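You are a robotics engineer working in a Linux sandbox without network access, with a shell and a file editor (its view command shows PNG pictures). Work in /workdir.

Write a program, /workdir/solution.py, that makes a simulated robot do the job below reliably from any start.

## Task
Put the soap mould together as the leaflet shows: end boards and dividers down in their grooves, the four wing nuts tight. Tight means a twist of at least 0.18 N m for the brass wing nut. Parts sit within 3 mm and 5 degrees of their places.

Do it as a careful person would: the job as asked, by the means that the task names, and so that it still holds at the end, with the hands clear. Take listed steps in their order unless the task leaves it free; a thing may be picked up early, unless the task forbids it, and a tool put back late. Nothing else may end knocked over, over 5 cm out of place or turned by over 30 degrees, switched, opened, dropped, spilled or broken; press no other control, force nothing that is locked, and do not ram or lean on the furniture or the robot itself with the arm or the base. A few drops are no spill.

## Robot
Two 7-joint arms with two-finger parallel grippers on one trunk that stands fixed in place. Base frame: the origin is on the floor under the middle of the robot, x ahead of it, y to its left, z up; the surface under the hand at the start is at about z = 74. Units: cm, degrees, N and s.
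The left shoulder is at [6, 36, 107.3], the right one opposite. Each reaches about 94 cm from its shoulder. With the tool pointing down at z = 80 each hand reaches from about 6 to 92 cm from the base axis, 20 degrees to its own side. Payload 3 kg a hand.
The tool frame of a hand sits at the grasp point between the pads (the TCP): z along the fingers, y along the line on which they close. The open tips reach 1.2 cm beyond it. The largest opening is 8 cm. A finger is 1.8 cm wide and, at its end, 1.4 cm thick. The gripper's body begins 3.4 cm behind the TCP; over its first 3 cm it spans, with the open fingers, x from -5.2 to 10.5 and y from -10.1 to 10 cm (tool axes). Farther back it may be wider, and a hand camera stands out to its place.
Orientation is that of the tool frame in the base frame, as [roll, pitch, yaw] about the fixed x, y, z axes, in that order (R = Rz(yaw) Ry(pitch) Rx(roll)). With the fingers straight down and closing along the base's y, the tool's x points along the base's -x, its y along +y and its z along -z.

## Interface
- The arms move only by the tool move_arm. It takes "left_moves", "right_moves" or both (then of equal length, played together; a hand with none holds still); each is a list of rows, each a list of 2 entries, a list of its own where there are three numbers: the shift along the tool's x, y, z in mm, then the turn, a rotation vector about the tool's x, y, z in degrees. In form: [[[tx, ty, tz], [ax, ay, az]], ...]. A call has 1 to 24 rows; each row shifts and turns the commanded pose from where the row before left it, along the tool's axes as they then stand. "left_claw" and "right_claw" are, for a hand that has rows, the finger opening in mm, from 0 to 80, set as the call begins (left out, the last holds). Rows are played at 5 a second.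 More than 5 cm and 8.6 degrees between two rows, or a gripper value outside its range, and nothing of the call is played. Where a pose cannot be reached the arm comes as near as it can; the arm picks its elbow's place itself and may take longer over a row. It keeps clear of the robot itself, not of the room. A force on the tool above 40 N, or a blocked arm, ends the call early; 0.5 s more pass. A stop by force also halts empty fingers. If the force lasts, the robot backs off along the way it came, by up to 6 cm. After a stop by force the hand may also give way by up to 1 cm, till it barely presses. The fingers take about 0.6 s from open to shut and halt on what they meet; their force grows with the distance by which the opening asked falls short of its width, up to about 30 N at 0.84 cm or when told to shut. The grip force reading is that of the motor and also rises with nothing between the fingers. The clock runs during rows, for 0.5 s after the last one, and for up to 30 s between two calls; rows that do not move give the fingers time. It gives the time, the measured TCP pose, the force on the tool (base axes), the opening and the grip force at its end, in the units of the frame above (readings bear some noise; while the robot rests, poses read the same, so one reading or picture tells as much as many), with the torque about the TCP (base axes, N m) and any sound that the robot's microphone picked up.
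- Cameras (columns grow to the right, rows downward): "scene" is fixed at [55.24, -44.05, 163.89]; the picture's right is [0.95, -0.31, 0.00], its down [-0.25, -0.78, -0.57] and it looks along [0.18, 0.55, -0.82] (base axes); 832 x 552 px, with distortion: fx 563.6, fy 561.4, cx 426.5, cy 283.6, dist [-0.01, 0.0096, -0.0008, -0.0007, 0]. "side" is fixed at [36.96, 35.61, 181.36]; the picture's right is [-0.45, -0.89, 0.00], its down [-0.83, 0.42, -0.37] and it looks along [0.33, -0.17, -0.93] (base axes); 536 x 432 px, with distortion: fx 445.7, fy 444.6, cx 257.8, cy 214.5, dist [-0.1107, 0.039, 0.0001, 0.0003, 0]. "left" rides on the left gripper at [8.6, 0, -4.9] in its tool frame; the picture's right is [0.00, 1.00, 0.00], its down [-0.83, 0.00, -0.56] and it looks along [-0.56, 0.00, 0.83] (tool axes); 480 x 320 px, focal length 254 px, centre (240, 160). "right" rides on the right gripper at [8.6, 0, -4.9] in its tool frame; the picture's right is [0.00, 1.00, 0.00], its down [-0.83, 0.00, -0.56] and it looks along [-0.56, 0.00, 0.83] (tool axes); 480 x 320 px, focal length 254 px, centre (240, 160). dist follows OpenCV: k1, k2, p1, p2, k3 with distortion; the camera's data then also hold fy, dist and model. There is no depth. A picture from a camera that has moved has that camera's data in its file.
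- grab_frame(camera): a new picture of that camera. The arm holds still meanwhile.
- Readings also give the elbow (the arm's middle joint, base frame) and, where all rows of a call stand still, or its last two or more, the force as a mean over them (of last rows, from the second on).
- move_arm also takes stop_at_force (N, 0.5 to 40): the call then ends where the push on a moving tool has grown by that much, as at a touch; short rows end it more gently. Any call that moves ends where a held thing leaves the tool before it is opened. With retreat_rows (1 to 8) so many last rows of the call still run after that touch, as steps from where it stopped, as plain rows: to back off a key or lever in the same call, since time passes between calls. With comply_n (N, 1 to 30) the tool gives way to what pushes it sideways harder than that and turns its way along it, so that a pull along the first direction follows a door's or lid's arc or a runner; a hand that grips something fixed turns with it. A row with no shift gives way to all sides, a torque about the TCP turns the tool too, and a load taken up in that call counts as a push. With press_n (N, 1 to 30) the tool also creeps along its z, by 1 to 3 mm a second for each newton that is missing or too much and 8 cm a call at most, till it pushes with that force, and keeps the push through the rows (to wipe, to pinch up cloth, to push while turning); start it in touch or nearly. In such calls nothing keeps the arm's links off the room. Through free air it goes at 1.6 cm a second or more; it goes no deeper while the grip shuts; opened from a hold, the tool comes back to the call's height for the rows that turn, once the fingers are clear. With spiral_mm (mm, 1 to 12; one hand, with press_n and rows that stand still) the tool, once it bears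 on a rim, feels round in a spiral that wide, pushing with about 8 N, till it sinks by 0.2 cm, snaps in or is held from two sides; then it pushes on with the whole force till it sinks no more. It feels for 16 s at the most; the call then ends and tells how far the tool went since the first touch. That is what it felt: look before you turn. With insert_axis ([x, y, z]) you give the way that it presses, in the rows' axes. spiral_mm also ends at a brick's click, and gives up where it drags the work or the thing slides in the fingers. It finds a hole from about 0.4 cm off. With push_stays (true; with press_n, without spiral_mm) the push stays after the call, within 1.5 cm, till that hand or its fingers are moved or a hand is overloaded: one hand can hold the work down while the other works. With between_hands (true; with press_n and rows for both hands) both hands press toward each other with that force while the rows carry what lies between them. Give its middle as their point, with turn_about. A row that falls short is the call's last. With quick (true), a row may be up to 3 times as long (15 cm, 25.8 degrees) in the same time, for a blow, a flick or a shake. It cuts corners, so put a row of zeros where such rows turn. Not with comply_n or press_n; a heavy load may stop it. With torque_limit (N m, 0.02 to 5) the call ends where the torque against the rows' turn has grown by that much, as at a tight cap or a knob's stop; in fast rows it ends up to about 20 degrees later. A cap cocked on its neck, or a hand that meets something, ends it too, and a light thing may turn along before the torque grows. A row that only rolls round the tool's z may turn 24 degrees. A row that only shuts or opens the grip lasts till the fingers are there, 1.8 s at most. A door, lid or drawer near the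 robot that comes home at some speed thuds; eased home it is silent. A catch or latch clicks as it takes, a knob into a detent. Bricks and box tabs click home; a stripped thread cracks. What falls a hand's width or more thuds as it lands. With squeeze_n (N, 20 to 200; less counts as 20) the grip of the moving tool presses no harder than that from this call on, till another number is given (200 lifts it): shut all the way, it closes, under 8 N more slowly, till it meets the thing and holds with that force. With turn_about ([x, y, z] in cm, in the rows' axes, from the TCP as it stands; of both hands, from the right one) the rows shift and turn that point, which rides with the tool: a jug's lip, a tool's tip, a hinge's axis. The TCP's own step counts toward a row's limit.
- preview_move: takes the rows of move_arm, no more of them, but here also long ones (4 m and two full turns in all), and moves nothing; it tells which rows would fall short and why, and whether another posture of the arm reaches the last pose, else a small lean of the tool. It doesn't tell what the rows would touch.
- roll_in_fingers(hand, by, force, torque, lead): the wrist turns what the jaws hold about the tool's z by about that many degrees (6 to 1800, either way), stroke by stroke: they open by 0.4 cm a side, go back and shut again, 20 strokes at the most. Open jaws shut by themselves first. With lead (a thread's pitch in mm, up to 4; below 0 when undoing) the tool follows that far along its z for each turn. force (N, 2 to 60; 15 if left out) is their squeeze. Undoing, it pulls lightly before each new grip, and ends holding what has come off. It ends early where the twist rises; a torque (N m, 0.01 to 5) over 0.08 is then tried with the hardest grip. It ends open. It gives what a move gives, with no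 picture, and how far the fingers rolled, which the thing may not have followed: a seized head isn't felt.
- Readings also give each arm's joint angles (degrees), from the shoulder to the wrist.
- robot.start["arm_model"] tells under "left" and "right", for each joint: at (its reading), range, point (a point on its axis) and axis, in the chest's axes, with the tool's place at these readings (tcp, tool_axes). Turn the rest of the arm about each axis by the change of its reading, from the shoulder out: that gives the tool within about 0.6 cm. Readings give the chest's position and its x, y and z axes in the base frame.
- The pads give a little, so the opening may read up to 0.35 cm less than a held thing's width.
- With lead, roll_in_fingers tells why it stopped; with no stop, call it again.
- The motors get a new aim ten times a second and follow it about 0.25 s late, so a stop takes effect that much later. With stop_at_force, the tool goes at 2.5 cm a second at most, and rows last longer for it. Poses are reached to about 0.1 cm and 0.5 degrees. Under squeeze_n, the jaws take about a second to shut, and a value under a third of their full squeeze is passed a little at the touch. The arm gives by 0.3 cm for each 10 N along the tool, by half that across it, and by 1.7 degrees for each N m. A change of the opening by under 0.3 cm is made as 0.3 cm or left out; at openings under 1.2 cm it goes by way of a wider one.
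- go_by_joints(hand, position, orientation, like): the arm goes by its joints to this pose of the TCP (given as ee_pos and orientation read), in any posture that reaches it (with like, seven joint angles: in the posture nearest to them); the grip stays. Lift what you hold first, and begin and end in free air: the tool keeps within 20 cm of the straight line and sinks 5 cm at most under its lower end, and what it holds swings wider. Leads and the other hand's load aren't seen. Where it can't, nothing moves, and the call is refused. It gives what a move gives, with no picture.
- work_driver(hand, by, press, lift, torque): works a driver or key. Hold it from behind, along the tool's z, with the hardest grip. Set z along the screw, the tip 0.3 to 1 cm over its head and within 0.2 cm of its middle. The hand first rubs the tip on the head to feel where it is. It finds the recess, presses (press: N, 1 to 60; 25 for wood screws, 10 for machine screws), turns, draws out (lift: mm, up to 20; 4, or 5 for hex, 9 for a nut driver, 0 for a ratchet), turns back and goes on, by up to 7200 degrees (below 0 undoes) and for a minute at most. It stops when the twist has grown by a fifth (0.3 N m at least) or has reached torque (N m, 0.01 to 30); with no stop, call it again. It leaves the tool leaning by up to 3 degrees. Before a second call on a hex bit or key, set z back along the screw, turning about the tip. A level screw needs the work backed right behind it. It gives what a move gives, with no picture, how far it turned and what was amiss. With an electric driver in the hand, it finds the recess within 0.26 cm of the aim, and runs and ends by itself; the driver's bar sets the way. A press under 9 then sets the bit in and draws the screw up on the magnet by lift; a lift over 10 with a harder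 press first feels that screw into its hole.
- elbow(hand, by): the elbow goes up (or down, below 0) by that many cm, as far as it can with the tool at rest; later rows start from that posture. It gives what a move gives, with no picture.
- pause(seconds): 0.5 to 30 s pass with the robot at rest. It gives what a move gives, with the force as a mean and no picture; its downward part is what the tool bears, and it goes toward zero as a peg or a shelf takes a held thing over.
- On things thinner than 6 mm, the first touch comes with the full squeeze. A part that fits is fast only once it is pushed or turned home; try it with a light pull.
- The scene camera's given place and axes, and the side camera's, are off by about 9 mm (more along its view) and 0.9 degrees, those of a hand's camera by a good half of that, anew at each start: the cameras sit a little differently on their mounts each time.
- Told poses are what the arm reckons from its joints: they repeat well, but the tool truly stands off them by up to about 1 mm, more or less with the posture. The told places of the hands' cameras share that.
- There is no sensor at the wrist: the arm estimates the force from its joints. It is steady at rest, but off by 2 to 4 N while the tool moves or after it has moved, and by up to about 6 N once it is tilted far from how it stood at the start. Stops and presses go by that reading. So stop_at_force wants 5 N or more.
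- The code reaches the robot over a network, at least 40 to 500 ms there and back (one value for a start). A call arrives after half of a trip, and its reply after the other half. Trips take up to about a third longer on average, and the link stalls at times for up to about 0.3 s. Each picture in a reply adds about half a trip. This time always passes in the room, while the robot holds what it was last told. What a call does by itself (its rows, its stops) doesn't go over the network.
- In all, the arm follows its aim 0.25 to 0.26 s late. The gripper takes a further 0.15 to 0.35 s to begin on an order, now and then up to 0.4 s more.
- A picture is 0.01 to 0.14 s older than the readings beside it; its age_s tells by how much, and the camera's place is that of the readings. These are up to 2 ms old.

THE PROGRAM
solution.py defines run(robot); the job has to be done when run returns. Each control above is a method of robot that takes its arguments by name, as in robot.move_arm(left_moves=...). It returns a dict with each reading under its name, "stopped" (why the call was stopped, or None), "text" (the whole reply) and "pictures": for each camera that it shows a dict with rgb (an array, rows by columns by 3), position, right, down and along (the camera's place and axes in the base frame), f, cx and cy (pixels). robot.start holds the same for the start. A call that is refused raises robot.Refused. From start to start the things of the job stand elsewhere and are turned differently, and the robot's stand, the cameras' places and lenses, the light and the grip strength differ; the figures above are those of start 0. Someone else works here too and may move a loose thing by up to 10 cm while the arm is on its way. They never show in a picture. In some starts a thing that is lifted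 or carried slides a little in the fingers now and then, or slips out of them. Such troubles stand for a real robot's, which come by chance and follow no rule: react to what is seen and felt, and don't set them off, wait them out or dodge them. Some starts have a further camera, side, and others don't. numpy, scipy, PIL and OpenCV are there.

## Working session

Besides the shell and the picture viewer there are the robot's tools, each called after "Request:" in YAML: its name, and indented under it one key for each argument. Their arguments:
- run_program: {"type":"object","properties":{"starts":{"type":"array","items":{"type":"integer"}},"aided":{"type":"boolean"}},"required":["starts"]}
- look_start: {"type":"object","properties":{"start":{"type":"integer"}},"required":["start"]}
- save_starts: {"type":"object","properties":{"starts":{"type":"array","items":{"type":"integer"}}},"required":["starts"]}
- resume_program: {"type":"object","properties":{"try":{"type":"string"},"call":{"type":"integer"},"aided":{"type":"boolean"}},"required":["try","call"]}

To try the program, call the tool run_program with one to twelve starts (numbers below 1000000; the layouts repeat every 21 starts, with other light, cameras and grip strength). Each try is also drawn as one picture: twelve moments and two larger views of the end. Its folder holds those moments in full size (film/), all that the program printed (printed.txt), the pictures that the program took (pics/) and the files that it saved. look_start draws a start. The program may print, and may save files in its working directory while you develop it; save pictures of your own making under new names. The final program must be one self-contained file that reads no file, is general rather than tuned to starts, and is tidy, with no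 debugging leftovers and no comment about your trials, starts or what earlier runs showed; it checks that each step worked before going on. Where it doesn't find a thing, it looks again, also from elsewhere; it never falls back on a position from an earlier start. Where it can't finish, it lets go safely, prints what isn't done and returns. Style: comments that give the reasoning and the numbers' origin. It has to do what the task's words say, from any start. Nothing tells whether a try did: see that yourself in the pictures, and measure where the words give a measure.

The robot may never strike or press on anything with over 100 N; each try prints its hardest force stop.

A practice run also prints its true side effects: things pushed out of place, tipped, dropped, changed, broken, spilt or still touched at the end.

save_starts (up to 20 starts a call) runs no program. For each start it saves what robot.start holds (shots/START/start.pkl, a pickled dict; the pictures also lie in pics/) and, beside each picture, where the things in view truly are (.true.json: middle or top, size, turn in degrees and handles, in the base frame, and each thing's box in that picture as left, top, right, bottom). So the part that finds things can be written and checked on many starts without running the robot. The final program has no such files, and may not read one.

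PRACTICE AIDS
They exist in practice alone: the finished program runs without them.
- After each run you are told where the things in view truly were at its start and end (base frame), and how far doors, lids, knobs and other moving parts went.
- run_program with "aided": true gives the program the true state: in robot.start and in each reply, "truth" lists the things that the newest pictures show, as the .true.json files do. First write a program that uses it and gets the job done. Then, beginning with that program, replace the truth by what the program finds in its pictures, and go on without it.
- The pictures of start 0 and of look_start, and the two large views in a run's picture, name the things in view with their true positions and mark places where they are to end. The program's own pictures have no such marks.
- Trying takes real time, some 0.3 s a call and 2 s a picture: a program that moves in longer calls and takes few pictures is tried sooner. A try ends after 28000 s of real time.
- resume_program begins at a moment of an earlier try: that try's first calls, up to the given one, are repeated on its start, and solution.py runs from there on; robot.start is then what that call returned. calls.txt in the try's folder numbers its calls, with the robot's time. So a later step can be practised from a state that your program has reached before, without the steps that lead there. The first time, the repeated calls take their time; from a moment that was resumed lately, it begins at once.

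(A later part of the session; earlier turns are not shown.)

```bash
cd /workdir; cat src/a_core.py src/b_arm.py
```

```text
"""Puts the soap mould together in the leaflet's order: sides, end boards, dividers, wing nuts.

The hand cameras survey the table, and models of the parts are fitted to the pictures' edges.
The loose base is slid to where the hands reach their work on it. The wing nuts lie on their
sides, so each is stood up first. After any mishap the hands let go and the table is surveyed anew.

Lengths are in cm and angles in degrees, in the robot's base frame.
"""
import contextlib
import itertools
from functools import cached_property, reduce

import cv2
import numpy as np
from scipy import ndimage, sparse
from scipy.optimize import least_squares
from scipy.sparse.csgraph import dijkstra
from scipy.spatial import ConvexHull
from scipy.spatial.distance import cdist
from scipy.spatial.transform import Rotation

# ---------------------------------------------------------------- the parts
# Sizes as measured in rectified close-ups. The mould's own x runs along it.
TABLE = 74.0
BASE_SIZE = (30.0, 13.2, 1.8)
STUD_X, STUD_Y, STUD_RADIUS, STUD_HEIGHT = 12.8, 4.7, 0.4, 7.7
SIDE_SIZE = (28.8, 2.4, 5.2)
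HOLE_RADIUS = 0.45
GROOVE_X = (-10.3, -6.0, -2.0, 2.0, 6.0, 10.3)
GROOVE_WIDTH = (1.12, 0.52, 0.52, 0.52, 0.52, 1.12)
GROOVE_DEPTH = 0.5
BLOCK_SIZE = (24.0, 9.0, 2.4)
SLOT_X = (-10.0, -6.0, -2.0, 2.0, 6.0, 10.0)
SLOT_FLOOR = 0.8
END_SIZE = (1.0, 7.8, 5.2)
DIVIDER_SIZE = (0.4, 7.8, 5.2)
TAB_WIDTH, TAB_HEIGHT = 3.6, 1.8
FLOOR = TABLE + BASE_SIZE[2]
RIM = FLOOR + SIDE_SIZE[2]
STUD_TOP = TABLE + STUD_HEIGHT
TAB_TOP = FLOOR + DIVIDER_SIZE[2] + TAB_HEIGHT
# The nut's frame: origin in its bearing face, x along the wings, z up the thread.
WING_TIP = np.array([0.0, 0.0, 1.45])
NUT_SPAN = 3.8
# How it lies, on both wings, on its body and one wing, or upside down: its axis' lean, its roll, its middle's height.
NUT_RESTS = ((114.0, 0.0, 0.6), (95.0, 12.0, 0.68), (95.0, -12.0, 0.68), (180.0, 0.0, 1.0))
PITCH = 0.125

UP = np.array([0.0, 0.0, 1.0])


class Failed(Exception):
    """A step did not work; the message says which."""


# ---------------------------------------------------------------- geometry
def unit(v):
    return v / np.maximum(np.linalg.norm(v, axis=-1, keepdims=True), 1e-12)


def wrap(angle, period=360.0):
    return (angle + period / 2) % period - period / 2


def turn(vector):
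    return Rotation.from_rotvec(vector, degrees=True).as_matrix()


def turn_vector(R):
    return Rotation.from_matrix(R).as_rotvec(degrees=True)


def heading(v):
    return np.degrees(np.arctan2(v[..., 1], v[..., 0]))


def down(yaw, tilt=0.0):
    """Fingers down. At yaw 0 the camera is on the robot's side and looks ahead;
    a tilt above 0 swings the fingers toward the camera and so raises it."""
    return turn([0, 0, yaw]) @ np.diag([-1.0, 1.0, -1.0]) @ turn([0, tilt, 0])


class Pose:
    def __init__(self, p=(0.0, 0.0, 0.0), R=np.eye(3)):
        self.p, self.R = np.array(p, float), np.array(R, float)

    @staticmethod
    def flat(x, y, z, yaw):
        return Pose([x, y, z], turn([0, 0, yaw]))

    def __matmul__(self, other):
        return Pose(self.p + self.R @ other.p, self.R @ other.R)

    def __call__(self, points):
        return np.asarray(points, float) @ self.R.T + self.p

    def inverse(self):
        return Pose(-self.R.T @ self.p, self.R.T)

    def shifted(self, by):
        return Pose(self.p + by, self.R)

    def raised(self, by):
        return self.shifted(by * UP)

    def at_height(self, z):
        return self.raised(z - self.p[2])

    @property
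    def yaw(self):
        return heading(self.R[:, 0])

    @property
    def lean(self):
        return np.degrees(np.arccos(np.clip(self.R[2, 2], -1, 1)))

    @property
    def tool_lean(self):
        """The rotation vector that swings fingers pointing straight down to where these point."""
        axis = np.cross(-UP, self.R[:, 2])
        return unit(axis) * np.degrees(np.arctan2(np.linalg.norm(axis), -self.R[2, 2]))

    @property
    def tool_yaw(self):
        """The yaw of `down` that is left once the lean is taken out."""
        x, y = self.R[:, 0], self.R[:, 1]
        return np.degrees(np.arctan2(-x[1] - y[0], y[1] - x[0]))

    def distance(self, other):
        return np.linalg.norm(self.p - other.p)

    def near(self, other, distance, angle):
        return self.distance(other) < distance and np.linalg.norm(turn_vector(self.R.T @ other.R)) < angle


# The hand camera's nominal place in the tool frame; its columns are right, down, along.
MOUNT = Pose([8.6, 0.0, -4.9], [[0, -0.82688, -0.56238], [1, 0, 0], [0, -0.56238, 0.82688]])


# ---------------------------------------------------------------- kinematics
class Kinematics:
    """The arm as robot.start describes it, to judge poses before going there."""

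    # Upper arm and forearm add up to 71.9 cm; near that the arm steers poorly.
    EASY_REACH, UTMOST_REACH = 70.6, 71.6
    # So far from the shoulder the fingers still point straight down, with 1 cm in hand.
    UPRIGHT_REACH = 78.3

    def __init__(self, model, chest):
        self.at = np.array(model['at'])
        self.low, self.high = np.array(model['range']).T + [[6], [-6]]
        self.points = chest(model['point'])
        self.axes = unit(np.array(model['axis']) @ chest.R.T)
        self.tool = chest @ Pose(model['tcp'], np.array(model['tool_axes']).T)
        self.shoulder = self.points[0]
        # Which way the first and last joints turn the hand about the vertical; the arms are mirror images.
        self.swing, self.spin = np.sign(self.axes[[0, 6], 2])

    def wrist_angle(self, p, yaw):
        """The last joint's angle for fingers that point down with this yaw."""
        middle = (self.low[6] + self.high[6]) / 2
        return middle + wrap(self.spin * (yaw - heading(p[..., :2] - self.shoulder[:2])) - middle)

    def radius(self, p):
        return np.linalg.norm(p[..., :2] - self.shoulder[:2], axis=-1)

    def reaches_upright(self, p, yaw):
        angle = self.wrist_angle(p, yaw)
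        return (self.radius(p) < self.UPRIGHT_REACH) & (angle > self.low[6]) & (angle < self.high[6])

    def forward(self, q):
        R, t = np.tile(np.eye(3), (len(q), 1, 1)), np.zeros((len(q), 3))
        points, axes = [], []
        for point, axis, angle in zip(self.points, self.axes, (q - self.at).T):
            points.append(R @ point + t)
            axes.append(R @ axis)
            R = R @ turn(angle[:, None] * axis)
            t = points[-1] - R @ point
        return R @ self.tool.p + t, R @ self.tool.R, np.stack(points, 1), np.stack(axes, 1)

    def solve(self, poses):
        """Elbow-up joint angles for each pose and the wrist's distance from the shoulder, infinite out of range."""
        p, R = np.array([x.p for x in poses]), np.array([x.R for x in poses])
        q = np.tile([0.0, 40.0, 0.0, 95.0, 0.0, 45.0, 0.0], (len(p), 1))
        q[:, 0] = self.swing * heading(p - self.shoulder)
        q[:, 6] = upright = self.wrist_angle(p, np.array([x.tool_yaw for x in poses]))
        for _ in range(20):
            tcp, axes_now, points, axes = self.forward(q)
            error = np.c_[p - tcp, 30 * np.radians(turn_vector(R @ axes_now.transpose(0, 2, 1)))]
            size = np.linalg.norm(error, axis=1)
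            J = np.concatenate([np.cross(axes, tcp[:, None] - points), 30 * axes], 2)
            J[:, 2] = 0
            step = error * np.minimum(1, 15 / np.maximum(size, 1e-9))[:, None]
            dq = J @ np.linalg.solve(J.transpose(0, 2, 1) @ J + 2 * np.eye(6), step[..., None])
            q = q + np.degrees(dq[..., 0])
        stretch = np.linalg.norm(points[:, 4] - self.shoulder, axis=1)
        inside = ((q > self.low) & (q < self.high)).all(1) & (upright > self.low[6]) & (upright < self.high[6])
        # The wrist stays unflipped; only when it is well bent does it come round farther smoothly.
        inside &= np.abs(q[:, 4]) < np.where(q[:, 5] > 35, 135, 100)
        return q, np.where((size < 0.1) & inside, stretch, np.inf)

    def within(self, q, stretch, strained=False):
        """Unless strained, the elbow and the wrist both keep a bend."""
        return stretch < self.UTMOST_REACH if strained else (stretch < self.EASY_REACH) & (q[:, 5] > 12)

    def reaches(self, pose):
        return self.within(*self.solve([pose]))[0]

    def forearm(self, q):
        """Points on the forearm's end, which lies beside the wrist toward the other arm and is 11 cm thick.

        It swings down with the elbow's drift, so it counts the thicker the farther out.
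        """
        _, _, points, axes = self.forward(q)
        back, inward = -self.swing * axes[:, 4], self.swing * axes[:, 5]
        local = np.array([[x, s, z] for s in (-6, -2, 2, 6, 10, 13) for along in (0, 5)
                          for x, z in circle(along, 0, 5.5 + 0.2 * max(s, 0))])
        return points[:, 4:5] + local @ np.stack([back, inward, np.cross(back, inward)], 1)


# ---------------------------------------------------------------- one arm
def line(start, goal, step=4.5, swing=8.0, twist=None, level=True):
    """Poses along a straight line; `twist` is the whole turn about the vertical.

    With `level` the hand's lean turns with it, so that what it holds stays upright.
    Without, the lean keeps its bearing, which is what keeps far poses within reach.
    """
    twist = wrap(goal.tool_yaw - start.tool_yaw) if twist is None else twist
    carry = twist if level else 0.0
    lean, last_lean = start.tool_lean, turn([0, 0, -carry]) @ goal.tool_lean
    angle = np.hypot(twist, np.linalg.norm(last_lean - lean)) + 0.3 * min(abs(twist), np.linalg.norm(last_lean - lean))
    count = max(1, int(np.ceil(max(np.linalg.norm(goal.p - start.p) / step, angle / swing))))
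    return [Pose(start.p + t * (goal.p - start.p),
                 turn(turn([0, 0, t * carry]) @ (lean + t * (last_lean - lean))) @ down(start.tool_yaw + t * twist))
            for t in np.arange(1, count + 1) / count]


class Arm:
    """Moves one hand. Rows are relative, so the commanded pose is kept here as `aim`."""

    def __init__(self, robot, name, bench):
        self.robot, self.name, self.bench = robot, name, bench
        start = robot.start
        chest = Pose(start['chest position'], np.array(start['chest axes']).T)
        self.kinematics = Kinematics(start['arm_model'][name], chest)
        self.camera = Camera()
        self.load = self.hold = None  # the thing in the fingers, and the grip on it
        self.origin = None  # where the load was taken from
        self.gripped = self.sighted = None  # its pose in the tool frame as reckoned, and as a picture gave it then
        self.bias = np.zeros(3)
        self.read(start)
        self.look()
        self.aim = self.pose

    def read(self, reply):
        name = self.name
        R = Rotation.from_euler('xyz', reply[name + '_orientation'], degrees=True).as_matrix()
        self.told = np.array(reply[name + '_ee_pos'])
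        self.pose = Pose(self.told + self.bias, R)
        self.joints = np.array(reply[name + '_joint angles'])
        self.opening = reply[name + '_opening']
        self.force = np.array(reply[name + '_contact_force'])  # DEV
        self.torque = np.array(reply[name + '_wrist_torque'])
        self.stopped = reply['stopped']

    def look(self):
        """A picture. Its camera data give the tool's pose more finely than the readings do."""
        picture = self.robot.grab_frame(camera=self.name)['pictures'][self.name]
        view = View(picture, self.camera, self.opening)
        self.pose = view.tool
        self.bias += 0.3 * (view.tool.p - self.told - self.bias)
        return view

    def play(self, poses, claw=None, **options):
        """One row for each pose. Returns False if the robot ended the rows early."""
        if claw is not None:
            options[self.name + '_claw'] = 10.0 * claw
        for first in range(0, len(poses), 24):
            rows = []
            for pose in poses[first:first + 24]:
                step = self.aim.inverse() @ pose
                # The robot takes shifts in tenths of a mm; what is rounded off goes into the next row.
                shift, angles = np.round(10 * step.p, 1), np.round(turn_vector(step.R), 2)
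                rows.append([shift.tolist(), angles.tolist()])
                self.aim = self.aim @ Pose(shift / 10, turn(angles))
            self.read(self.robot.move_arm(**{self.name + '_moves': rows}, **options))
            if self.stopped:
                self.aim = self.pose
                return False
        return True

    def move(self, goal, step=4.5, swing=8.0, settle=0, **options):
        return self.play(line(self.aim, goal, step, swing) + [goal] * settle, **options)

    def roll(self, angle):
        """About the fingers' own axis, for which a row may be 24 degrees long."""
        count = int(abs(angle) / 23) + 1
        return self.play([self.aim @ Pose(R=turn([0, 0, angle * min(k + 1, count) / count])) for k in range(count + 1)])

    def first_yaw(self, p):
        """The yaw, over p, from which the wrist has its whole range left for tightening."""
        arm = self.kinematics
        return heading(p - arm.shoulder) + max(arm.spin * arm.low[6], arm.spin * arm.high[6]) - 4

    def turn_left(self):
        """How much farther the wrist can turn the tightening way."""
        arm = self.kinematics
        return arm.spin * self.joints[6] - min(arm.spin * arm.low[6], arm.spin * arm.high[6])

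    def screw(self, axis, angle, sink=0.0, **options):
        """Clockwise about the vertical through a point."""
        count = int(np.ceil(angle / 8))
        return self.play([Pose(axis - sink * t * UP, turn([0, 0, -angle * t])) @ self.aim.shifted(-axis)
                          for t in np.arange(1, count + 1) / count], **options)

    def twist_to(self, goal):
        """The turn about the vertical that gets there without passing the wrist's end stop."""
        arm = self.kinematics
        ends = [arm.spin * arm.wrist_angle(x.p, x.tool_yaw) + heading(x.p - arm.shoulder) for x in (self.aim, goal)]
        return ends[1] - ends[0]

    def clear_height(self, poses):
        """The TCP's height at which the hand and its load pass 1.3 cm over everything, turned as in these poses."""
        points = np.concatenate([hand_points(self.opening)] + (self.load.solids() if self.load else []))
        return self.bench.skyline + 1.3 - min((points @ pose.R[2]).min() for pose in poses)

    def travel(self, goal, claw=None):
        """Up to a clear height, across, and straight down."""
        # A board or side stays as it hangs, unless it is to be tipped.
        level = self.load and self.load.shape is not NUT and abs(self.aim.R[2, 2] - goal.R[2, 2]) < 0.03
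        way = dict(twist=self.twist_to(goal), level=level)
        height = self.clear_height([self.aim] + line(self.aim, goal, **way))
        start, end = (x.at_height(max(x.p[2], height)) for x in (self.aim, goal))
        poses = line(self.aim, start, 2.5) if start.p[2] > self.aim.p[2] + 0.01 else []
        poses += line(start, end, **way)
        descent = line(end, goal, 2.5) if end.p[2] > goal.p[2] + 0.01 else []
        if np.linalg.norm(goal.tool_lean) < 18:
            self.play(poses + [end] + descent + descent[-1:], claw)
        elif self.play(poses + [end], claw) and self.pose.near(end, 1.5, 3.0):
            # Behind a leaning hand the forearm comes low, and lower still with a drooping elbow.
            if abs(self.joints[2]) > 8:
                self.read(self.robot.elbow(hand=self.name, by=10))
            self.play(descent + [goal])
        if not self.pose.near(goal, 1.5, 3.0):
            self.aim = self.pose
            raise Failed(f'the {self.name} arm did not get to {np.round(goal.p, 1)}: {self.stopped}')
        # After a stop `aim` is only as good as a reading, and a slight twist in it adds up over a long
        # way. In free air the tool stands within 1.2 mm of its true aim, which tells that error.
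        shift, angles = self.pose.p - self.aim.p, turn_vector(self.pose.R @ self.aim.R.T)
        if np.linalg.norm(shift) > 0.12:
            self.aim = Pose(self.pose.p, turn(0.5 * angles) @ self.aim.R)

    def grip(self, opening, rows=4, **options):
        self.play([self.aim] * rows, claw=opening, **options)
        return self.opening

    @property
    def astray(self):
        """Whether the elbow has drifted so far that a shoulder joint may come to its end."""
        return self.joints[1] < 0 or abs(self.joints[2]) > 40

    def park(self):
        """Out of the other arm's way, with the elbow up and the upper arm leaning forward."""
        clear = self.bench.skyline + 9
        place = Pose([62.0, 56.0 * np.sign(self.kinematics.shoulder[1]), max(100.0, clear)], down(0))
        if self.aim.distance(place) > 0.5:
            top = self.aim.at_height(max(self.aim.p[2], clear))
            self.play(line(self.aim, top, 2.5) + line(top, place, twist=self.twist_to(place), level=False))
        if self.astray or self.pose.distance(place) > 1.0:
            like = self.kinematics.solve([place])[0][0]
            # If that is refused, the arm has to do with the posture that it has.
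            with contextlib.suppress(self.robot.Refused):
                self.read(self.robot.go_by_joints(hand=self.name, position=place.p.tolist(),
                                                  orientation=[180.0, 0.0, 180.0], like=like.tolist()))
                self.aim = place
```

```bash
cd /workdir; sed -n 1,330p src/i_job.py
```

```text
# ---------------------------------------------------------------- the job
# x, y, z, yaw and tilt of the views. They differ in place, height and yaw, as the calibration needs.
SURVEY = {
    'left': [(60, 14, 108, 0, 8), (64, 36, 110, 0, 8), (60, 58, 108, 0, 8), (70, 50, 104, -90, 15),
             (68, 34, 102, -160, 20), (66, 26, 92, -160, 10), (66, 26, 92, -45, 0), (68, 24, 92, 70, 0),
             (68, 24, 103, 70, 10)],
    'right': [(62, -38, 108, 0, 8), (62, -14, 108, 0, 8), (68, -30, 104, 90, 15), (68, -14, 102, 170, 20),
              (66, -10, 92, 170, 10), (66, -10, 92, 60, 0), (68, -14, 92, -55, 0), (68, -16, 103, -55, 10)],
}
TILTS = (0, 5, -5, 10, -10, 15, 20, 25, 30, 35, 40)


def top_grips(shape):
    """Grips on the top of a standing part, the least leaning first."""
    # An end board is held high so that the fingers' links pass the divider next to it.
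    depth, yaw, width, play = {SIDE: (0.7, 0, SIDE_SIZE[1], 0.6), END: (0.2, 90, END_SIZE[0], 0.35),
                               DIVIDER: (0.6, 90, DIVIDER_SIZE[0], 0.6), NUT: (0.25, 90, NUT_SPAN, 0.5)}[shape]
    return [Grip(Pose([0, 0, shape.high[2] - depth], down(yaw + flip, tilt)), width, play)
            for tilt in TILTS for flip in (0, 180)]


# A lying nut is stood up by turning it about its wing tips. So near the table the hand can lean from
# 34 degrees toward its camera to 56 away from it. That leaves 24 of the nut's 114 degrees, and
# from up to 35 it tips onto its face by itself.
NUT_PICK_TILT, NUT_PLACE_TILT = -34.0, 56.0


def lying_grip(nut, yaw, tilt):
    """A grip on a nut that lies like this: across its wing tips near yaw 90 or 270, else on its body."""
    R, askew = down(nut.yaw + yaw, tilt), abs(wrap(yaw, 180))
    if askew > 76:
        return Grip(nut.inverse() @ skimming(nut(WING_TIP), R), NUT_SPAN, 0.5)
    if askew + abs(tilt) / 2 <= 30 and nut.lean < 150:
        # A finger that went between the wings would wedge there, so it passes just over them, 9 mm up.
        tool = skimming(np.append(nut([0, 0, 0.5])[:2], TABLE + 1.2), R, TABLE + 0.8)
    else:
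        tool = skimming(nut([0, 0, 1.0]), R)
    # The pads may land on the wings or on the body, so the width is not known.
    return Grip(nut.inverse() @ tool, 2.0, 1.3 if askew else 0.7, spread=1.9)


def side_grips(pose):
    """Grips near the middle of a side that lies or stands like this, from its top or from a flank."""
    _, width, height = SIDE_SIZE
    faces = (0, height, width), (90, width, height), (270, width, height)
    # At greater tilts the hand's body would meet the side.
    grips = [Grip(Pose(SIDE.middle, turn([roll, 0, 0])) @ Pose([x, 0, size / 2 - depth], down(flip, tilt)), across)
             for depth in (0.7, 0.0) for x in (0, 2.5, -2.5, 5, -5) for tilt in (0, 30, 20, -20) for flip in (0, 180)
             for roll, size, across in faces]
    return [grip for grip in grips if np.linalg.norm((pose @ grip.pose).tool_lean) < 72]


def board_grips(board):
    """Grips on a board that lies or leans anyhow: on its faces, or on two of its edges."""
    shape, pose = board.shape, board.pose
    thickness, _, height = shape.high - shape.low
    # Its whole width would leave the fingers no play, so across it only a divider's tab is held.
    # Between the pads that tab reads 3 mm narrower than other things of its width.
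    spans = [(0, thickness)] + [(1, TAB_WIDTH - 0.3)] * (shape is DIVIDER) + [(2, height)]
    grips = []
    for tilt, (axis, width), side in itertools.product((0, -20, 20, -30, 30, 40, 50), spans, (1, -1)):
        closing = side * pose.R[:, axis]
        if abs(closing[2]) > 0.7:
            continue
        ahead = unit(closing[2] * closing - UP)
        R = np.c_[np.cross(closing, ahead), closing, ahead] @ turn([0, tilt, 0])
        if axis == 0:
            # The TCP goes 6 mm past the first edge that it meets, on a line through the middle or beside it.
            starts = [board.middle + R @ [beside, 0, -9] for beside in (0, 1.2, -1.2, 2.4, -2.4)]
            tools = [Pose(start + (cast(start, R.T[2:], [(shape, pose)])[0][0] + 0.6) * R[:, 2], R) for start in starts]
        elif axis == 2 or R[:, 2] @ pose.R[:, 2] < 0.1:
            point = board.middle if axis == 2 else pose([0, 0, height - TAB_HEIGHT / 2])
            # The fingers go down past it if there is room, else to just over what it lies on.
            levels = {max(TABLE, point[2] - thickness / 2 - below) for below in (0.7, 0.0, -0.1)}
            tools = [skimming(point, R, level) for level in sorted(levels)]
        else:
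            tools = []
        grips += [Grip(pose.inverse() @ tool, width, 0.7) for tool in tools]
    return grips


class Job(Hands):
    def __init__(self, robot):
        super().__init__(robot)
        self.tight = set()

    def survey(self, aside):
        """Finds all parts from the views of both hands, taken that much farther to the left."""
        views = []
        for arm in self.arms[::-1]:
            self.use(arm)
            own = []
            for x, y, z, yaw, tilt in SURVEY[arm.name]:
                arm.travel(Pose([x, y + aside, max(z, self.bench.skyline + 6)], down(yaw, tilt)), claw=8.0)
                own.append(arm.look())
            if not arm.camera.seated and arm.camera.calibrate(own) < 100:
                raise Failed(f'the {arm.name} camera could not be calibrated')
            views += own
        self.bench.find_all(views)
        self.tight &= set(self.bench.seated(NUT))

    def finish(self):
        """Looks and works in turn, till a look finds nothing left to do or ten rounds bring no gain."""
        idle, best = 0, 0
        while idle < 10:
            try:
                # What was missed may show from elsewhere.
                self.survey((0, 5, -5)[idle % 3])
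                if not self.left_to_do():
                    break
                self.work()
            except (Failed, self.left.robot.Refused) as reason:
                print(f'Looking again: {reason}.')
                self.let_go()
            done = sum(thing.seat is not None for thing in self.bench.things) + len(self.tight)
            idle, best = (0, done) if done > best else (idle + 1, best)
        for arm in self.arms:
            arm.park()
        print(f'Not done: {self.left_to_do()}.' if self.left_to_do() else 'The mould is together.')

    def left_to_do(self):
        counts = {f'{shape.name}(s) not in place': PARTS[shape] - len(self.bench.seated(shape))
                  for shape in (SIDE, END, DIVIDER)}
        counts['wing nut(s) not tight'] = PARTS[NUT] - len(self.tight)
        return ', '.join(f'{count} {what}' for what, count in counts.items() if count)

    def work(self):
        """The leaflet's steps in their order."""
        self.mount_sides()
        self.insert_boards(END)
        self.insert_boards(DIVIDER)
        self.fit_nuts()

    def need(self, shape):
        loose = self.bench.loose(shape)
        if not loose:
            raise Failed(f'a {shape.name} was not found')
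        return loose

    # ------------------------------------------------------------ the base
    def bring_base_near(self, shape):
        """Slides the base till the hands reach the places for these parts; True if anything was moved.

        The sides stand on the left, the boards on the right, and the nuts lie mostly on the left.
        """
        bench = self.bench
        sides = [(self.left, side_seat(k).p) for k in (0, 1)]
        boards = [(self.right, board_seat(k).p) for k in (0, 5)]
        studs = [(self.left, stud) for stud in STUDS]
        task = {SIDE: sides + boards, NUT: studs}.get(shape, boards)
        for moves in range(9):
            route = BaseRoute(bench, self.arms)
            # The first side makes a firm handle to steer by, so its seat alone has to be reached.
            handle = bool(bench.seated(SIDE))
            if not handle:
                task = [max(sides, key=lambda pair: spare_reach(bench.state, [pair]))]
            if spare_reach(bench.state, task) > (0.0 if handle else 1.0):
                return moves > 0
            wishes = [(200, lambda states: spare_reach(states, task)), (60, lambda states: spare_reach(states, studs))]
            self.move_base(*(handle and route.steered(wishes) or self.plan_drag(route, task)))
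        raise Failed('the base could not be brought within reach')

    def move_base(self, arm, grip, states):
        """Follows a route, unless a nut has to be put aside first; True if it did."""
        if self.clear_way(states):
            return False
        if not self.slide(arm, self.bench.mould(), grip, [standing(*state) for state in states]):
            self.find_mould(arm)
        return True

    def make_room(self, thing, grips):
        """Slides the mould out of the way of a hand that is to take a thing; returns its route."""
        bench = self.bench
        relief = Relief(bench, bench.mould() + [thing])
        for strained, grip, arm in itertools.product((False, True), grips, self.arms):
            pose = thing.pose @ grip.pose
            if self.can_come_down(arm, relief, [pose], grip.opening, strained)[0]:
                joints, _ = arm.kinematics.solve([pose])
                points = np.r_[pose(hand_points(grip.opening)), arm.kinematics.forearm(joints)[0]]
                for _ in range(5):
                    route = BaseRoute(bench, self.arms)
                    plan = route.steered([(200, lambda states: route.spare_room(states, points))])
                    if not plan or route.spare_room(plan[2][-1], points) < 0:
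                        break
                    if self.move_base(*plan):
                        return plan[2]
        raise Failed(f'no hand can take the {thing.shape.name}')

    def plan_drag(self, route, task):
        relief, sides = Relief(self.bench, [self.bench.base]), self.bench.seated(SIDE)
        for stud, states in route.dragged(task):
            grips = [Grip(Pose(stud - 0.6 * UP, down(yaw, tilt)), 2 * STUD_RADIUS, 0.7)
                     for tilt in (0, 15, 30) for yaw in range(0, 360, 30) if int(stud[1] > 0) not in sides]
            for grip, arm in itertools.product(grips, self.arms):
                poses = [standing(*state) @ grip.pose for state in states[::4]]
                if self.can_come_down(arm, relief, poses, grip.opening).all():
                    return arm, grip, states
        raise Failed('no hand can move the base')

    def clear_way(self, states):
        """Puts aside a nut that the base would run into or end beside; False if no hand can take such a nut."""
        for nut in self.bench.loose(NUT):
            distances = base_distance(states, nut.middle)
            if (distances.min() < 3.0 or distances[-1] < 6.0) and self.move_nut(nut, states):
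                return True
        return False

    def find_mould(self, arm):
        """Looks for the mould from higher up, with or without a load in the hand."""
        views, middle = [], self.bench.base.pose.p
        for swing in (-40, 0, 40):
            bearing = heading(middle - arm.kinematics.shoulder)
            # With the TCP 4 cm short of it, the camera has the mould in its picture ahead of the fingers.
            place = middle + turn([0, 0, bearing + swing]) @ [-4, 0, 0]
            place = np.clip(place, [self.bench.front + 7, -40, 0], [70, 40, 0])
            arm.travel(Pose(place + 97 * UP, turn([0, 0, bearing + swing - arm.aim.tool_yaw]) @ arm.aim.R))
            views.append(arm.look())
        self.bench.follow_mould(views, arm.name)

    def over_mould(self, arm, seat):
        """Carries the load to a pose in the base's frame, following the mould if someone has moved it."""
        for _ in range(3):
            goal = self.bench.base.pose @ seat @ arm.load.pose.inverse()
            if not arm.kinematics.reaches(goal):
                raise Failed('the mould is out of reach')
            arm.travel(goal)
            if self.sees(arm, self.bench.mould()):
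                return
            self.find_mould(arm)
        raise Failed('the mould keeps moving')

    # ------------------------------------------------------------ sides and boards
    def mount_sides(self):
        bench = self.bench
        for _ in range(16):
            if len(bench.seated(SIDE)) == 2:
                return
            # One that has fallen over, or on to something, is first stood on the table again.
            fallen = [side for side in bench.loose(SIDE) if side.pose.lean > 6 or side.pose.p[2] > TABLE + 1]
            if fallen:
                self.right_side(fallen[0])
                continue
            self.bring_base_near(SIDE)
            # The nearer seat is filled first, and the side nearer to the base is taken first.
            free = sorted({0, 1} - set(bench.seated(SIDE)),
                          key=lambda k: -spare_reach(bench.state, [(self.left, side_seat(k).p)]))
            loose = sorted(self.need(SIDE), key=lambda side: base_distance(bench.state, side.middle))
            plans = {(side, k): self.choose(side, top_grips(SIDE), [bench.base.pose @ side_seat(k)], self.arms)
                     for side in loose for k in free}

            def lean(pair):
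                return plans[pair][1].lean if plans[pair] else 99
            # Which side goes where decides how far the hand has to lean.
            pairings = [list(zip(sides, free)) for sides in itertools.permutations(loose)]
            side, k = min(min(pairings, key=lambda pairs: sum(map(lean, pairs))), key=lean)
            if not plans[side, k]:
                far = self.left.kinematics.radius(side.middle) > Kinematics.UPRIGHT_REACH
                if not (far and self.fetch_side(side, top_grips(SIDE))):
                    self.right_side(side)
                continue
            arm, grip, _ = plans[side, k]
            self.take(arm, side, grip)
            self.insert(arm, k, side_seat(k), STUD_TOP - FLOOR, lambda view: bench.base.pose @ side_seat(k))
        raise Failed('the sides are not both on')

    def right_side(self, side):
        """Takes a side one step nearer to standing upright where the left hand can take it either way round."""
        bench, relief, fallen = self.bench, Relief(self.bench, [side]), side.pose.lean > 6
        grips = side_grips(side.pose) if fallen else top_grips(SIDE)
        places = [place for hand in self.arms for place in self.spots(side, hand, 300)]
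        places.sort(key=lambda place: np.linalg.norm(place.p - side.middle))
        goals = [place.raised(TABLE) for place in places]
        goals = [goal for goal in goals if relief.at(relief.room, goal(SIDE.points)).min() > 2
                 and bench.inside(goal(SIDE.points)).min() > 2]
        for grip in top_grips(SIDE)[:2]:
            goals = list(itertools.compress(goals, self.can_grip(self.left, relief, SIDE, goals, grip)))
        arm = self.carry(side, [grip for grip in grips if grip.lean < 45], goals)
        if not arm and side.on_end:
            # Its top and its bottom are alike.
            side.pose = side.pose @ upside_down(SIDE)
            grips = side_grips(side.pose)
            arm = self.carry(side, [grip for grip in grips if grip.lean < 45], goals)
        arm = arm or fallen and self.up_end(side, places[:900])
        if arm:
            # Which face has the grooves may only show now.
            view, turned = arm.look(), Thing(SIDE, side.pose @ HALF_TURN)
            others = [thing for thing in bench.scene() if thing is not side]
            side.pose = max(side, turned, key=lambda guess: fit([guess], [view], others)).pose
            self.relook(arm, [side], view=view)
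        elif not (self.clear_way(np.array([[*side.middle[:2], side.pose.yaw]])) or self.fetch_side(side, grips)):
            raise Failed('no hand can bring the side to its place')

    def up_end(self, side, places):
        """Near the table a hand cannot roll a side about its length. On its end, the fingers can go round it."""
        relief, ways = Relief(self.bench, [side]), []
        for angle in 90, -90:
            rest = resting(SIDE, np.zeros(2), turn([0, angle, 0]))
            goals = [place @ rest for place in places]
            # The next grip has to be one on its top.
            tops = [grip for grip in side_grips(rest) if grip.lean < 35][:2]
            able = [self.can_grip(arm, relief, SIDE, goals, grip) for arm in self.arms for grip in tops]
            ways.append((rest, list(itertools.compress(goals, np.any(able, 0)))))
        for grip, (rest, goals) in itertools.product(side_grips(side.pose), ways):
            if np.linalg.norm((rest @ grip.pose).tool_lean) < 72 and (arm := self.carry(side, [grip], goals)):
                return arm
        return None

    def fetch_side(self, side, grips):
        """Slides a side nearer, if need be by one end; False if the hand cannot."""
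        bench, arm = self.bench, self.left
        relief, rim = Relief(bench, [side]), side.pose(SIDE.points)
        shifts = np.insert(np.r_[circle(0, 0, 10.0), circle(0, 0, 5.0)], 2, 0, axis=1)
        grips = [Grip(grip.pose.shifted([x - grip.pose.p[0], 0, 0]), grip.width)
                 for grip in grips for x in (0, 6, -6, 11, -11)]
        for shift in sorted(shifts, key=lambda shift: arm.kinematics.radius(side.pose.p + shift))[:9]:
            way = np.linspace(0, 1, 11)[:, None] * shift
            swept = rim + way[2:, None]
            if relief.at(relief.room, swept).min() > 0.3 and bench.inside(swept[-1]).min() > 0:
                poses = [side.pose.shifted(by) for by in way]
                for grip in grips:
                    if self.can_come_down(arm, relief, [pose @ grip.pose for pose in poses[::5]], grip.opening).all():
                        if not self.slide(arm, [side], grip, poses):
                            raise Failed('the side did not follow the hand')
                        return True
        return False

    def insert_boards(self, shape):
        bench = self.bench
```

```bash
cd /workdir; sed -n 330,601p src/i_job.py
```

```text
        bench = self.bench
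        for _ in range(16):
            if len(bench.seated(shape)) == PARTS[shape]:
                return
            self.bring_base_near(shape)
            # A fallen board comes first; one that lies on the mould is in the way even before its turn.
            fallen = [board for board in bench.loose(END) + bench.loose(DIVIDER)
                      if board.pose.lean > 6 and (board.shape is shape or board.middle[2] > FLOOR)]
            boards = [max(fallen, key=lambda board: board.middle[2])] if fallen else self.need(shape)
            if not (boards[0].shape is shape and self.insert_board(boards) or self.move_board(boards[0])):
                self.make_room(boards[0], board_grips(boards[0]))
        raise Failed(f'the {shape.name}s are not all in')

    def insert_board(self, boards):
        """Takes one of these like boards straight to its grooves; False if no hand can."""
        bench, shape = self.bench, boards[0].shape
        seats = [(k, board_seat(k) @ way) for k in range(6) if BOARDS[k] is shape and k not in bench.seated(shape)
                 for way in (Pose(), HALF_TURN)]
        grips, short = top_grips(shape), 0.0
        if boards[0].pose.lean > 6:
            # The hand then leans so far that it has to let go with the board only 2 cm in its grooves.
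            grips = sorted((grip for grip in board_grips(boards[0]) if grip.lean < 65), key=lambda grip: grip.lean)
            short = 3.2
        goals = [bench.base.pose @ seat.raised(short) for _, seat in seats]
        plans = [(plan, board) for board in boards if (plan := self.choose(board, grips, goals, self.arms[::-1]))]
        if plans:
            # The board that needs most lean has the first choice of grooves.
            (arm, grip, goal), board = max(plans, key=lambda pair: pair[0][1].lean)
            k, seat = seats[goals.index(goal)]
            self.take(arm, board, grip)
            self.insert(arm, k, seat, SIDE_SIZE[2],
                        lambda view: self.between_grooves(arm, view, k) @ Pose(R=seat.R), short)
        return bool(plans)

    def move_board(self, board):
        """Sets a board on the bare table, better placed for the next grip; False if no hand can."""
        grips = board_grips(board)
        places = [place for hand in self.arms[::-1] for place in self.spots(board, hand, 30)]
        # An end board is stood upright, or first on its short edge. A divider is too thin to stand safely.
        edges = [0] + [90, -90] * bool(abs(board.pose.R[2, 1]) < 0.95) if board.shape is END else []
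        ways = [(turn([angle, 0, 0]), 0.0) for angle in edges]
        # Else it is turned round and let go of as it lies, from as low as the hand can go.
        for R, drop in ways + [(turn([0, 0, 150]) @ board.pose.R, drop) for drop in (1.0, 5.0)]:
            rest = resting(board.shape, np.zeros(2), R)
            for grip in grips:
                tool = rest @ grip.pose
                short = max(0.0, TABLE + 0.03 - tool(hand_points(grip.opening))[:, 2].min())
                if short <= drop and np.linalg.norm(tool.tool_lean) < 72:
                    if self.carry(board, [grip], [place @ rest.raised(short) for place in places]):
                        return True
        return False

    def between_grooves(self, arm, view, k):
        """Where a board belongs, from its two grooves as they stand: the sides have play on the studs."""
        ends = []
        for seat, side in sorted(self.bench.seated(SIDE).items()):
            fit([side], [view], self.bench.scene(arm.name), (0.05, 0.05, 0.0, 0.0, 0.0, 0.15), (0.2, 0.15))
            ends.append(side.pose([GROOVE_X[k] * (1, -1)[seat], 0, 0]))
        return Pose(np.mean(ends, 0), turn([0, 0, heading(ends[1] - ends[0]) - 90]))

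    def insert(self, arm, k, seat, depth, place, short=0.0):
        """Slides the load down its studs or grooves, which are `depth` long, and lets go `short` of their end."""
        bench, thing = self.bench, arm.load
        self.over_mould(arm, seat.raised(depth + 2.2))

        def over_seat(view):
            self.relook(arm, bench.mould(), view=view)
            return place(view).raised(depth + 0.3)
        # The holes and grooves take it from 1.5 mm off; if it catches, it is felt in with a wobble.
        for wobble in (0.0, 0.2, 0.3, 0.2, 0.35):
            self.line_up(arm, over_seat)
            top = arm.aim
            if self.enter(arm, wobble):
                bottom = arm.aim.at_height(top.p[2] - depth - 0.45 + short)
                arm.move(bottom, step=0.4, settle=1, stop_at_force=10)
                if arm.pose.distance(bottom) < 0.8:
                    break
            arm.move(top.raised(0.4), step=0.4)
        else:
            raise Failed(f'the {thing.shape.name} did not go in')
        self.release(arm)
        # Let go of, it slides the rest of the way by its weight.
        thing.pose = place(arm.look())
        self.relook(arm, [thing], SEATED)
        # One picture tells the height to 3 mm only; the last survey measures it from all sides.
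        if not bench.sits(thing, k, 0.6):
            raise Failed(f'the {thing.shape.name} is not right down')
        thing.seat = k

    def enter(self, arm, wobble):
        """Lowers the load from 3 mm over its studs or grooves to 6 mm below that; True if both its ends followed."""
        shape, top = arm.load.shape, arm.aim
        ends = np.array([shape.low, shape.high]) * [1, 1, 0]
        before = (arm.pose @ arm.load.pose)(ends)
        # If it catches, the arm gives: 3 mm too far make 6 N. The ends circle and swing at different paces.
        poses = line(top, top.raised(-0.4), 0.15)
        for t in np.linspace(0, 1, 24) if wobble else ():
            size = wobble * min(1, 5 * t, 10 * (1 - t))
            swing = np.degrees(size / shape.high.max()) * np.sin(2 * np.pi * 2.2 * t)
            shift = turn([0, 0, 360 * 3.2 * t]) @ [size, 0, -0.4 - 0.25 * t]
            poses.append(Pose(top.p + shift, turn([0, 0, swing]) @ top.R))
        arm.play(poses + line(poses[-1], top.raised(-0.9), 0.15) + [top.raised(-0.9)])
        view = arm.look()
        self.check_load(arm, view)
        sunk = (before - (view.tool @ arm.load.pose)(ends))[:, 2]
        print('    sunk', sunk)  # DEV
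        return sunk.min() > 0.58

    # ------------------------------------------------------------ nuts
    def spots(self, thing, arm, count, route=None):
        """Poses at so many bare places that this arm reaches with ease, off the base's route; the best first."""
        bench = self.bench
        xy = bench.fine.xy[::10, ::10].reshape(-1, 2)
        relief, radius = Relief(bench, [thing]), arm.kinematics.radius(xy)
        route = np.array([bench.state]) if route is None else route
        distance = base_distance(route[:, None], xy).min(0)
        bare = (relief.at(relief.room, xy) > 5) & (bench.inside(xy) > 7) & (distance > 6)
        able = bare & (radius > 52) & (radius < 75)
        # The hand's body reaches 11 cm to either side, so nearer to the mould it may have no room.
        best = xy[able][np.argsort(np.maximum(distance, 120 - 9 * distance)[able])]
        return [Pose.flat(x, y, 0, yaw) for x, y in best[:count] for yaw in range(0, 360, 30)]

    def move_nut(self, nut, route=None):
        """Takes a nut one step nearer to standing where a hand can take it from above; False if no hand can."""
        for hand in self.arms:
            places = self.spots(nut, hand, 150, route)
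            if nut.pose.lean < 20:
                arm = self.carry(nut, top_grips(NUT), [place.raised(TABLE) for place in places])
            else:
                arm = places and (self.stand_nut(nut, places) or self.lay_nut(nut, places, hand))
            if arm:
                self.bench.things.remove(nut)
                self.bench.find_nuts([arm.look()])
                return True
        return False

    def stand_nut(self, nut, places):
        """Only pads that face the wing tips can stand it up."""
        turning = lying_grip(nut.pose, 90, NUT_PICK_TILT)
        tilt = min(NUT_PLACE_TILT, NUT_PICK_TILT + nut.pose.lean - 10)
        stood = resting(NUT, np.zeros(2), down(0, tilt) @ turning.pose.R.T)
        stood = stood.raised(max(0.1, TABLE + 0.05 - (stood @ turning.pose)(BODY)[:, 2].min()))
        return self.carry(nut, [turning], [place @ stood for place in places])

    def lay_nut(self, nut, places, hand):
        """Lays a nut where that hand can stand it up, even if it lands a little turned."""
        relief, turning = Relief(self.bench, [nut]), lying_grip(nut.pose, 90, NUT_PICK_TILT)
        goals = [place @ nut.pose.shifted(nut.middle * [-1, -1, 0]) for place in places]
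        goals = [goal for goal in goals if not goal.near(nut.pose, 3.0, 25.0)]
        for swing in (-15, 0, 15):
            turned = Pose(nut.middle, turn([0, 0, swing])) @ nut.pose.shifted(-nut.middle)
            grip = nut.pose.inverse() @ turned @ turning.pose
            able = self.can_come_down(hand, relief, [goal @ grip for goal in goals], turning.opening + 0.8)
            goals = list(itertools.compress(goals, able))
        grips = self.any_grips(nut)
        return self.carry(nut, grips, goals) or self.carry(nut, grips, goals, strained=True)

    def any_grips(self, nut):
        """All ways to take a nut, the surest first."""
        if nut.pose.lean < 20:
            return top_grips(NUT)
        ways = [(yaw, tilt) for yaw in (90, 0, 20, -20) for tilt in (0, 10, -10, 20, -20, 30, 35, 40, 45)]
        ways += [(45, 30), (-45, 30)] + [(yaw, tilt) for yaw in (70, -70) for tilt in (0, 15, 30)]
        ways = [(yaw + flip, tilt) for yaw, tilt in ways for flip in (0, 180)]
        # The hand gets farthest when it leans by 45 degrees straight away from its shoulder.
        ways += [(heading(nut.middle - arm.kinematics.shoulder) + 180 + yaw - nut.pose.yaw, tilt)
                 for tilt in (35, 40, 45, 50) for yaw in (0, 10, -10) for arm in self.arms]
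        return [lying_grip(nut.pose, yaw, tilt) for yaw, tilt in ways]

    def fit_nuts(self):
        bench = self.bench
        for _ in range(40):
            if len(self.tight) == 4:
                return
            begun = set(bench.seated(NUT)) - self.tight
            # The nut that was moved last is seen through first.
            nuts = [] if begun else sorted(self.need(NUT)[::-1], key=lambda nut: nut.pose.lean > 20)
            ready = [(arm, nut, grip) for arm in self.arms for nut in nuts if nut.pose.lean < 20
                     for grip in top_grips(NUT)[:2]
                     if self.can_come_down(arm, Relief(bench, [nut]), [nut.pose @ grip.pose], grip.opening)[0]]
            if (begun or ready) and self.bring_base_near(NUT):
                continue
            if begun:
                self.screw_down(self.left, min(begun))
                continue
            # The left hand reaches all studs, so those nearest the right one are kept for last.
            free = sorted({0, 1, 2, 3} - self.tight, key=lambda k: spare_reach(bench.state, [(self.right, STUDS[k])]))
            ready = [(plan, k) for plan in ready for k in free if spare_reach(bench.state, [(plan[0], STUDS[k])]) > 0]
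            if ready:
                plan, k = ready[0]
                self.take(*plan)
                self.start_thread(plan[0], k)
            elif not any(self.move_nut(nut) for nut in nuts):
                self.move_nut(nuts[0], self.make_room(nuts[0], self.any_grips(nuts[0])))
        raise Failed('the wing nuts are not all on')

    def start_thread(self, arm, k):
        """Sets the held nut on its stud and turns it, pressing lightly, till the thread has it."""
        bench, nut = self.bench, arm.load

        def over_stud(height):
            # The stud's height is known better than one picture tells it.
            stud = np.append(bench.base.pose(STUDS[k])[:2], STUD_TOP + height)
            return Pose.flat(*stud, arm.first_yaw(stud) + (Pose(R=down(0)) @ nut.pose).yaw)

        def seen_over_stud(view):
            self.relook(arm, bench.mould(), view=view)
            return over_stud(0.3)
        self.over_mould(arm, bench.base.pose.inverse() @ over_stud(2.5))
        self.line_up(arm, seen_over_stud)
        # The arm gives, so 4 mm too far press with about 8 N.
        arm.move(arm.aim.raised(-0.7), step=0.15, settle=1)
        arm.screw(bench.base.pose(STUDS[k]), 300, sink=300 / 360 * PITCH)
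        arm.move(arm.aim.at_height(arm.look().tool.p[2]))
        self.release(arm)
        self.relook(arm, [nut], SEATED)
        if not bench.sits(nut, k):
            raise Failed('the wing nut did not stay on its stud')
        nut.seat = k

    def screw_down(self, arm, k):
        """Turns a nut half a turn at a time till it is tight.

        The pads close on its body, so that their edges bear on the wings: held by its
        wing tips it slides out at about 0.35 N m.
        """
        bench = self.bench
        nut = bench.seated(NUT)[k]

        def grip():
            first = arm.first_yaw(nut.pose.p)
            return Pose([*nut.pose.p[:2], RIM + 1.75], down(first - (first - nut.pose.yaw) % 180))
        self.use(arm).travel(grip().raised(6), claw=NUT_SPAN + 1.2)
        self.relook(arm, bench.mould())
        self.relook(arm, [nut], SEATED)
        arm.travel(grip().raised(3))
        self.lower(arm, grip())
        arm.hold, twist = Grip(Pose(), NUT_SPAN), 0.0
        # The stud stands 7 mm over the rim, which makes 11 half turns.
        for stroke in range(15):
            if not 0.2 < arm.grip(0, rows=5) < 1.9:
                raise Failed('the fingers missed the wing nut')
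            slack = arm.torque[2]
            # The first stroke presses a little, in case the thread has not caught yet.
            # While the hand turns, the reading wavers by 0.3 N m.
            free = arm.screw(arm.aim.p, min(180, arm.turn_left()), sink=0.25 * (stroke == 0), torque_limit=0.42)
            # A stop lets go of the twist. It is built up again, 0.1 N m a step, to a
            # safe margin over the 0.18 asked for; at 0.9 the mould would turn on the table.
            for _ in range(0 if free else 8):
                if arm.torque[2] - slack > 0.45 or arm.turn_left() < 0:
                    break
                arm.screw(arm.aim.p, 6)
            # What the reading loses as the fingers open is the twist that the nut bore.
            twist = arm.torque[2]
            arm.grip(NUT_SPAN + 1.2)
            twist -= arm.torque[2]
            print('    twist', twist, free)  # DEV
            if not free and twist > 0.3:
                break
            # Under load the wings lag 15 degrees behind the pads.
            arm.roll(-15 * (not free) - 180 * (arm.turn_left() < 110))
        arm.hold = None
        arm.move(arm.aim.raised(7), step=2.0)
        nut.pose = Pose.flat(*nut.pose.p[:2], RIM, arm.aim.tool_yaw + 15)
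        self.relook(arm, [nut], (0.2, 0.2, 0.3, 0.5, 0.5, 15.0))
        if twist <= 0.3 or nut.pose.p[2] > RIM + 0.3:
            raise Failed('the wing nut did not come tight')
        self.tight.add(k)


def run(robot):
    Job(robot).finish()
```

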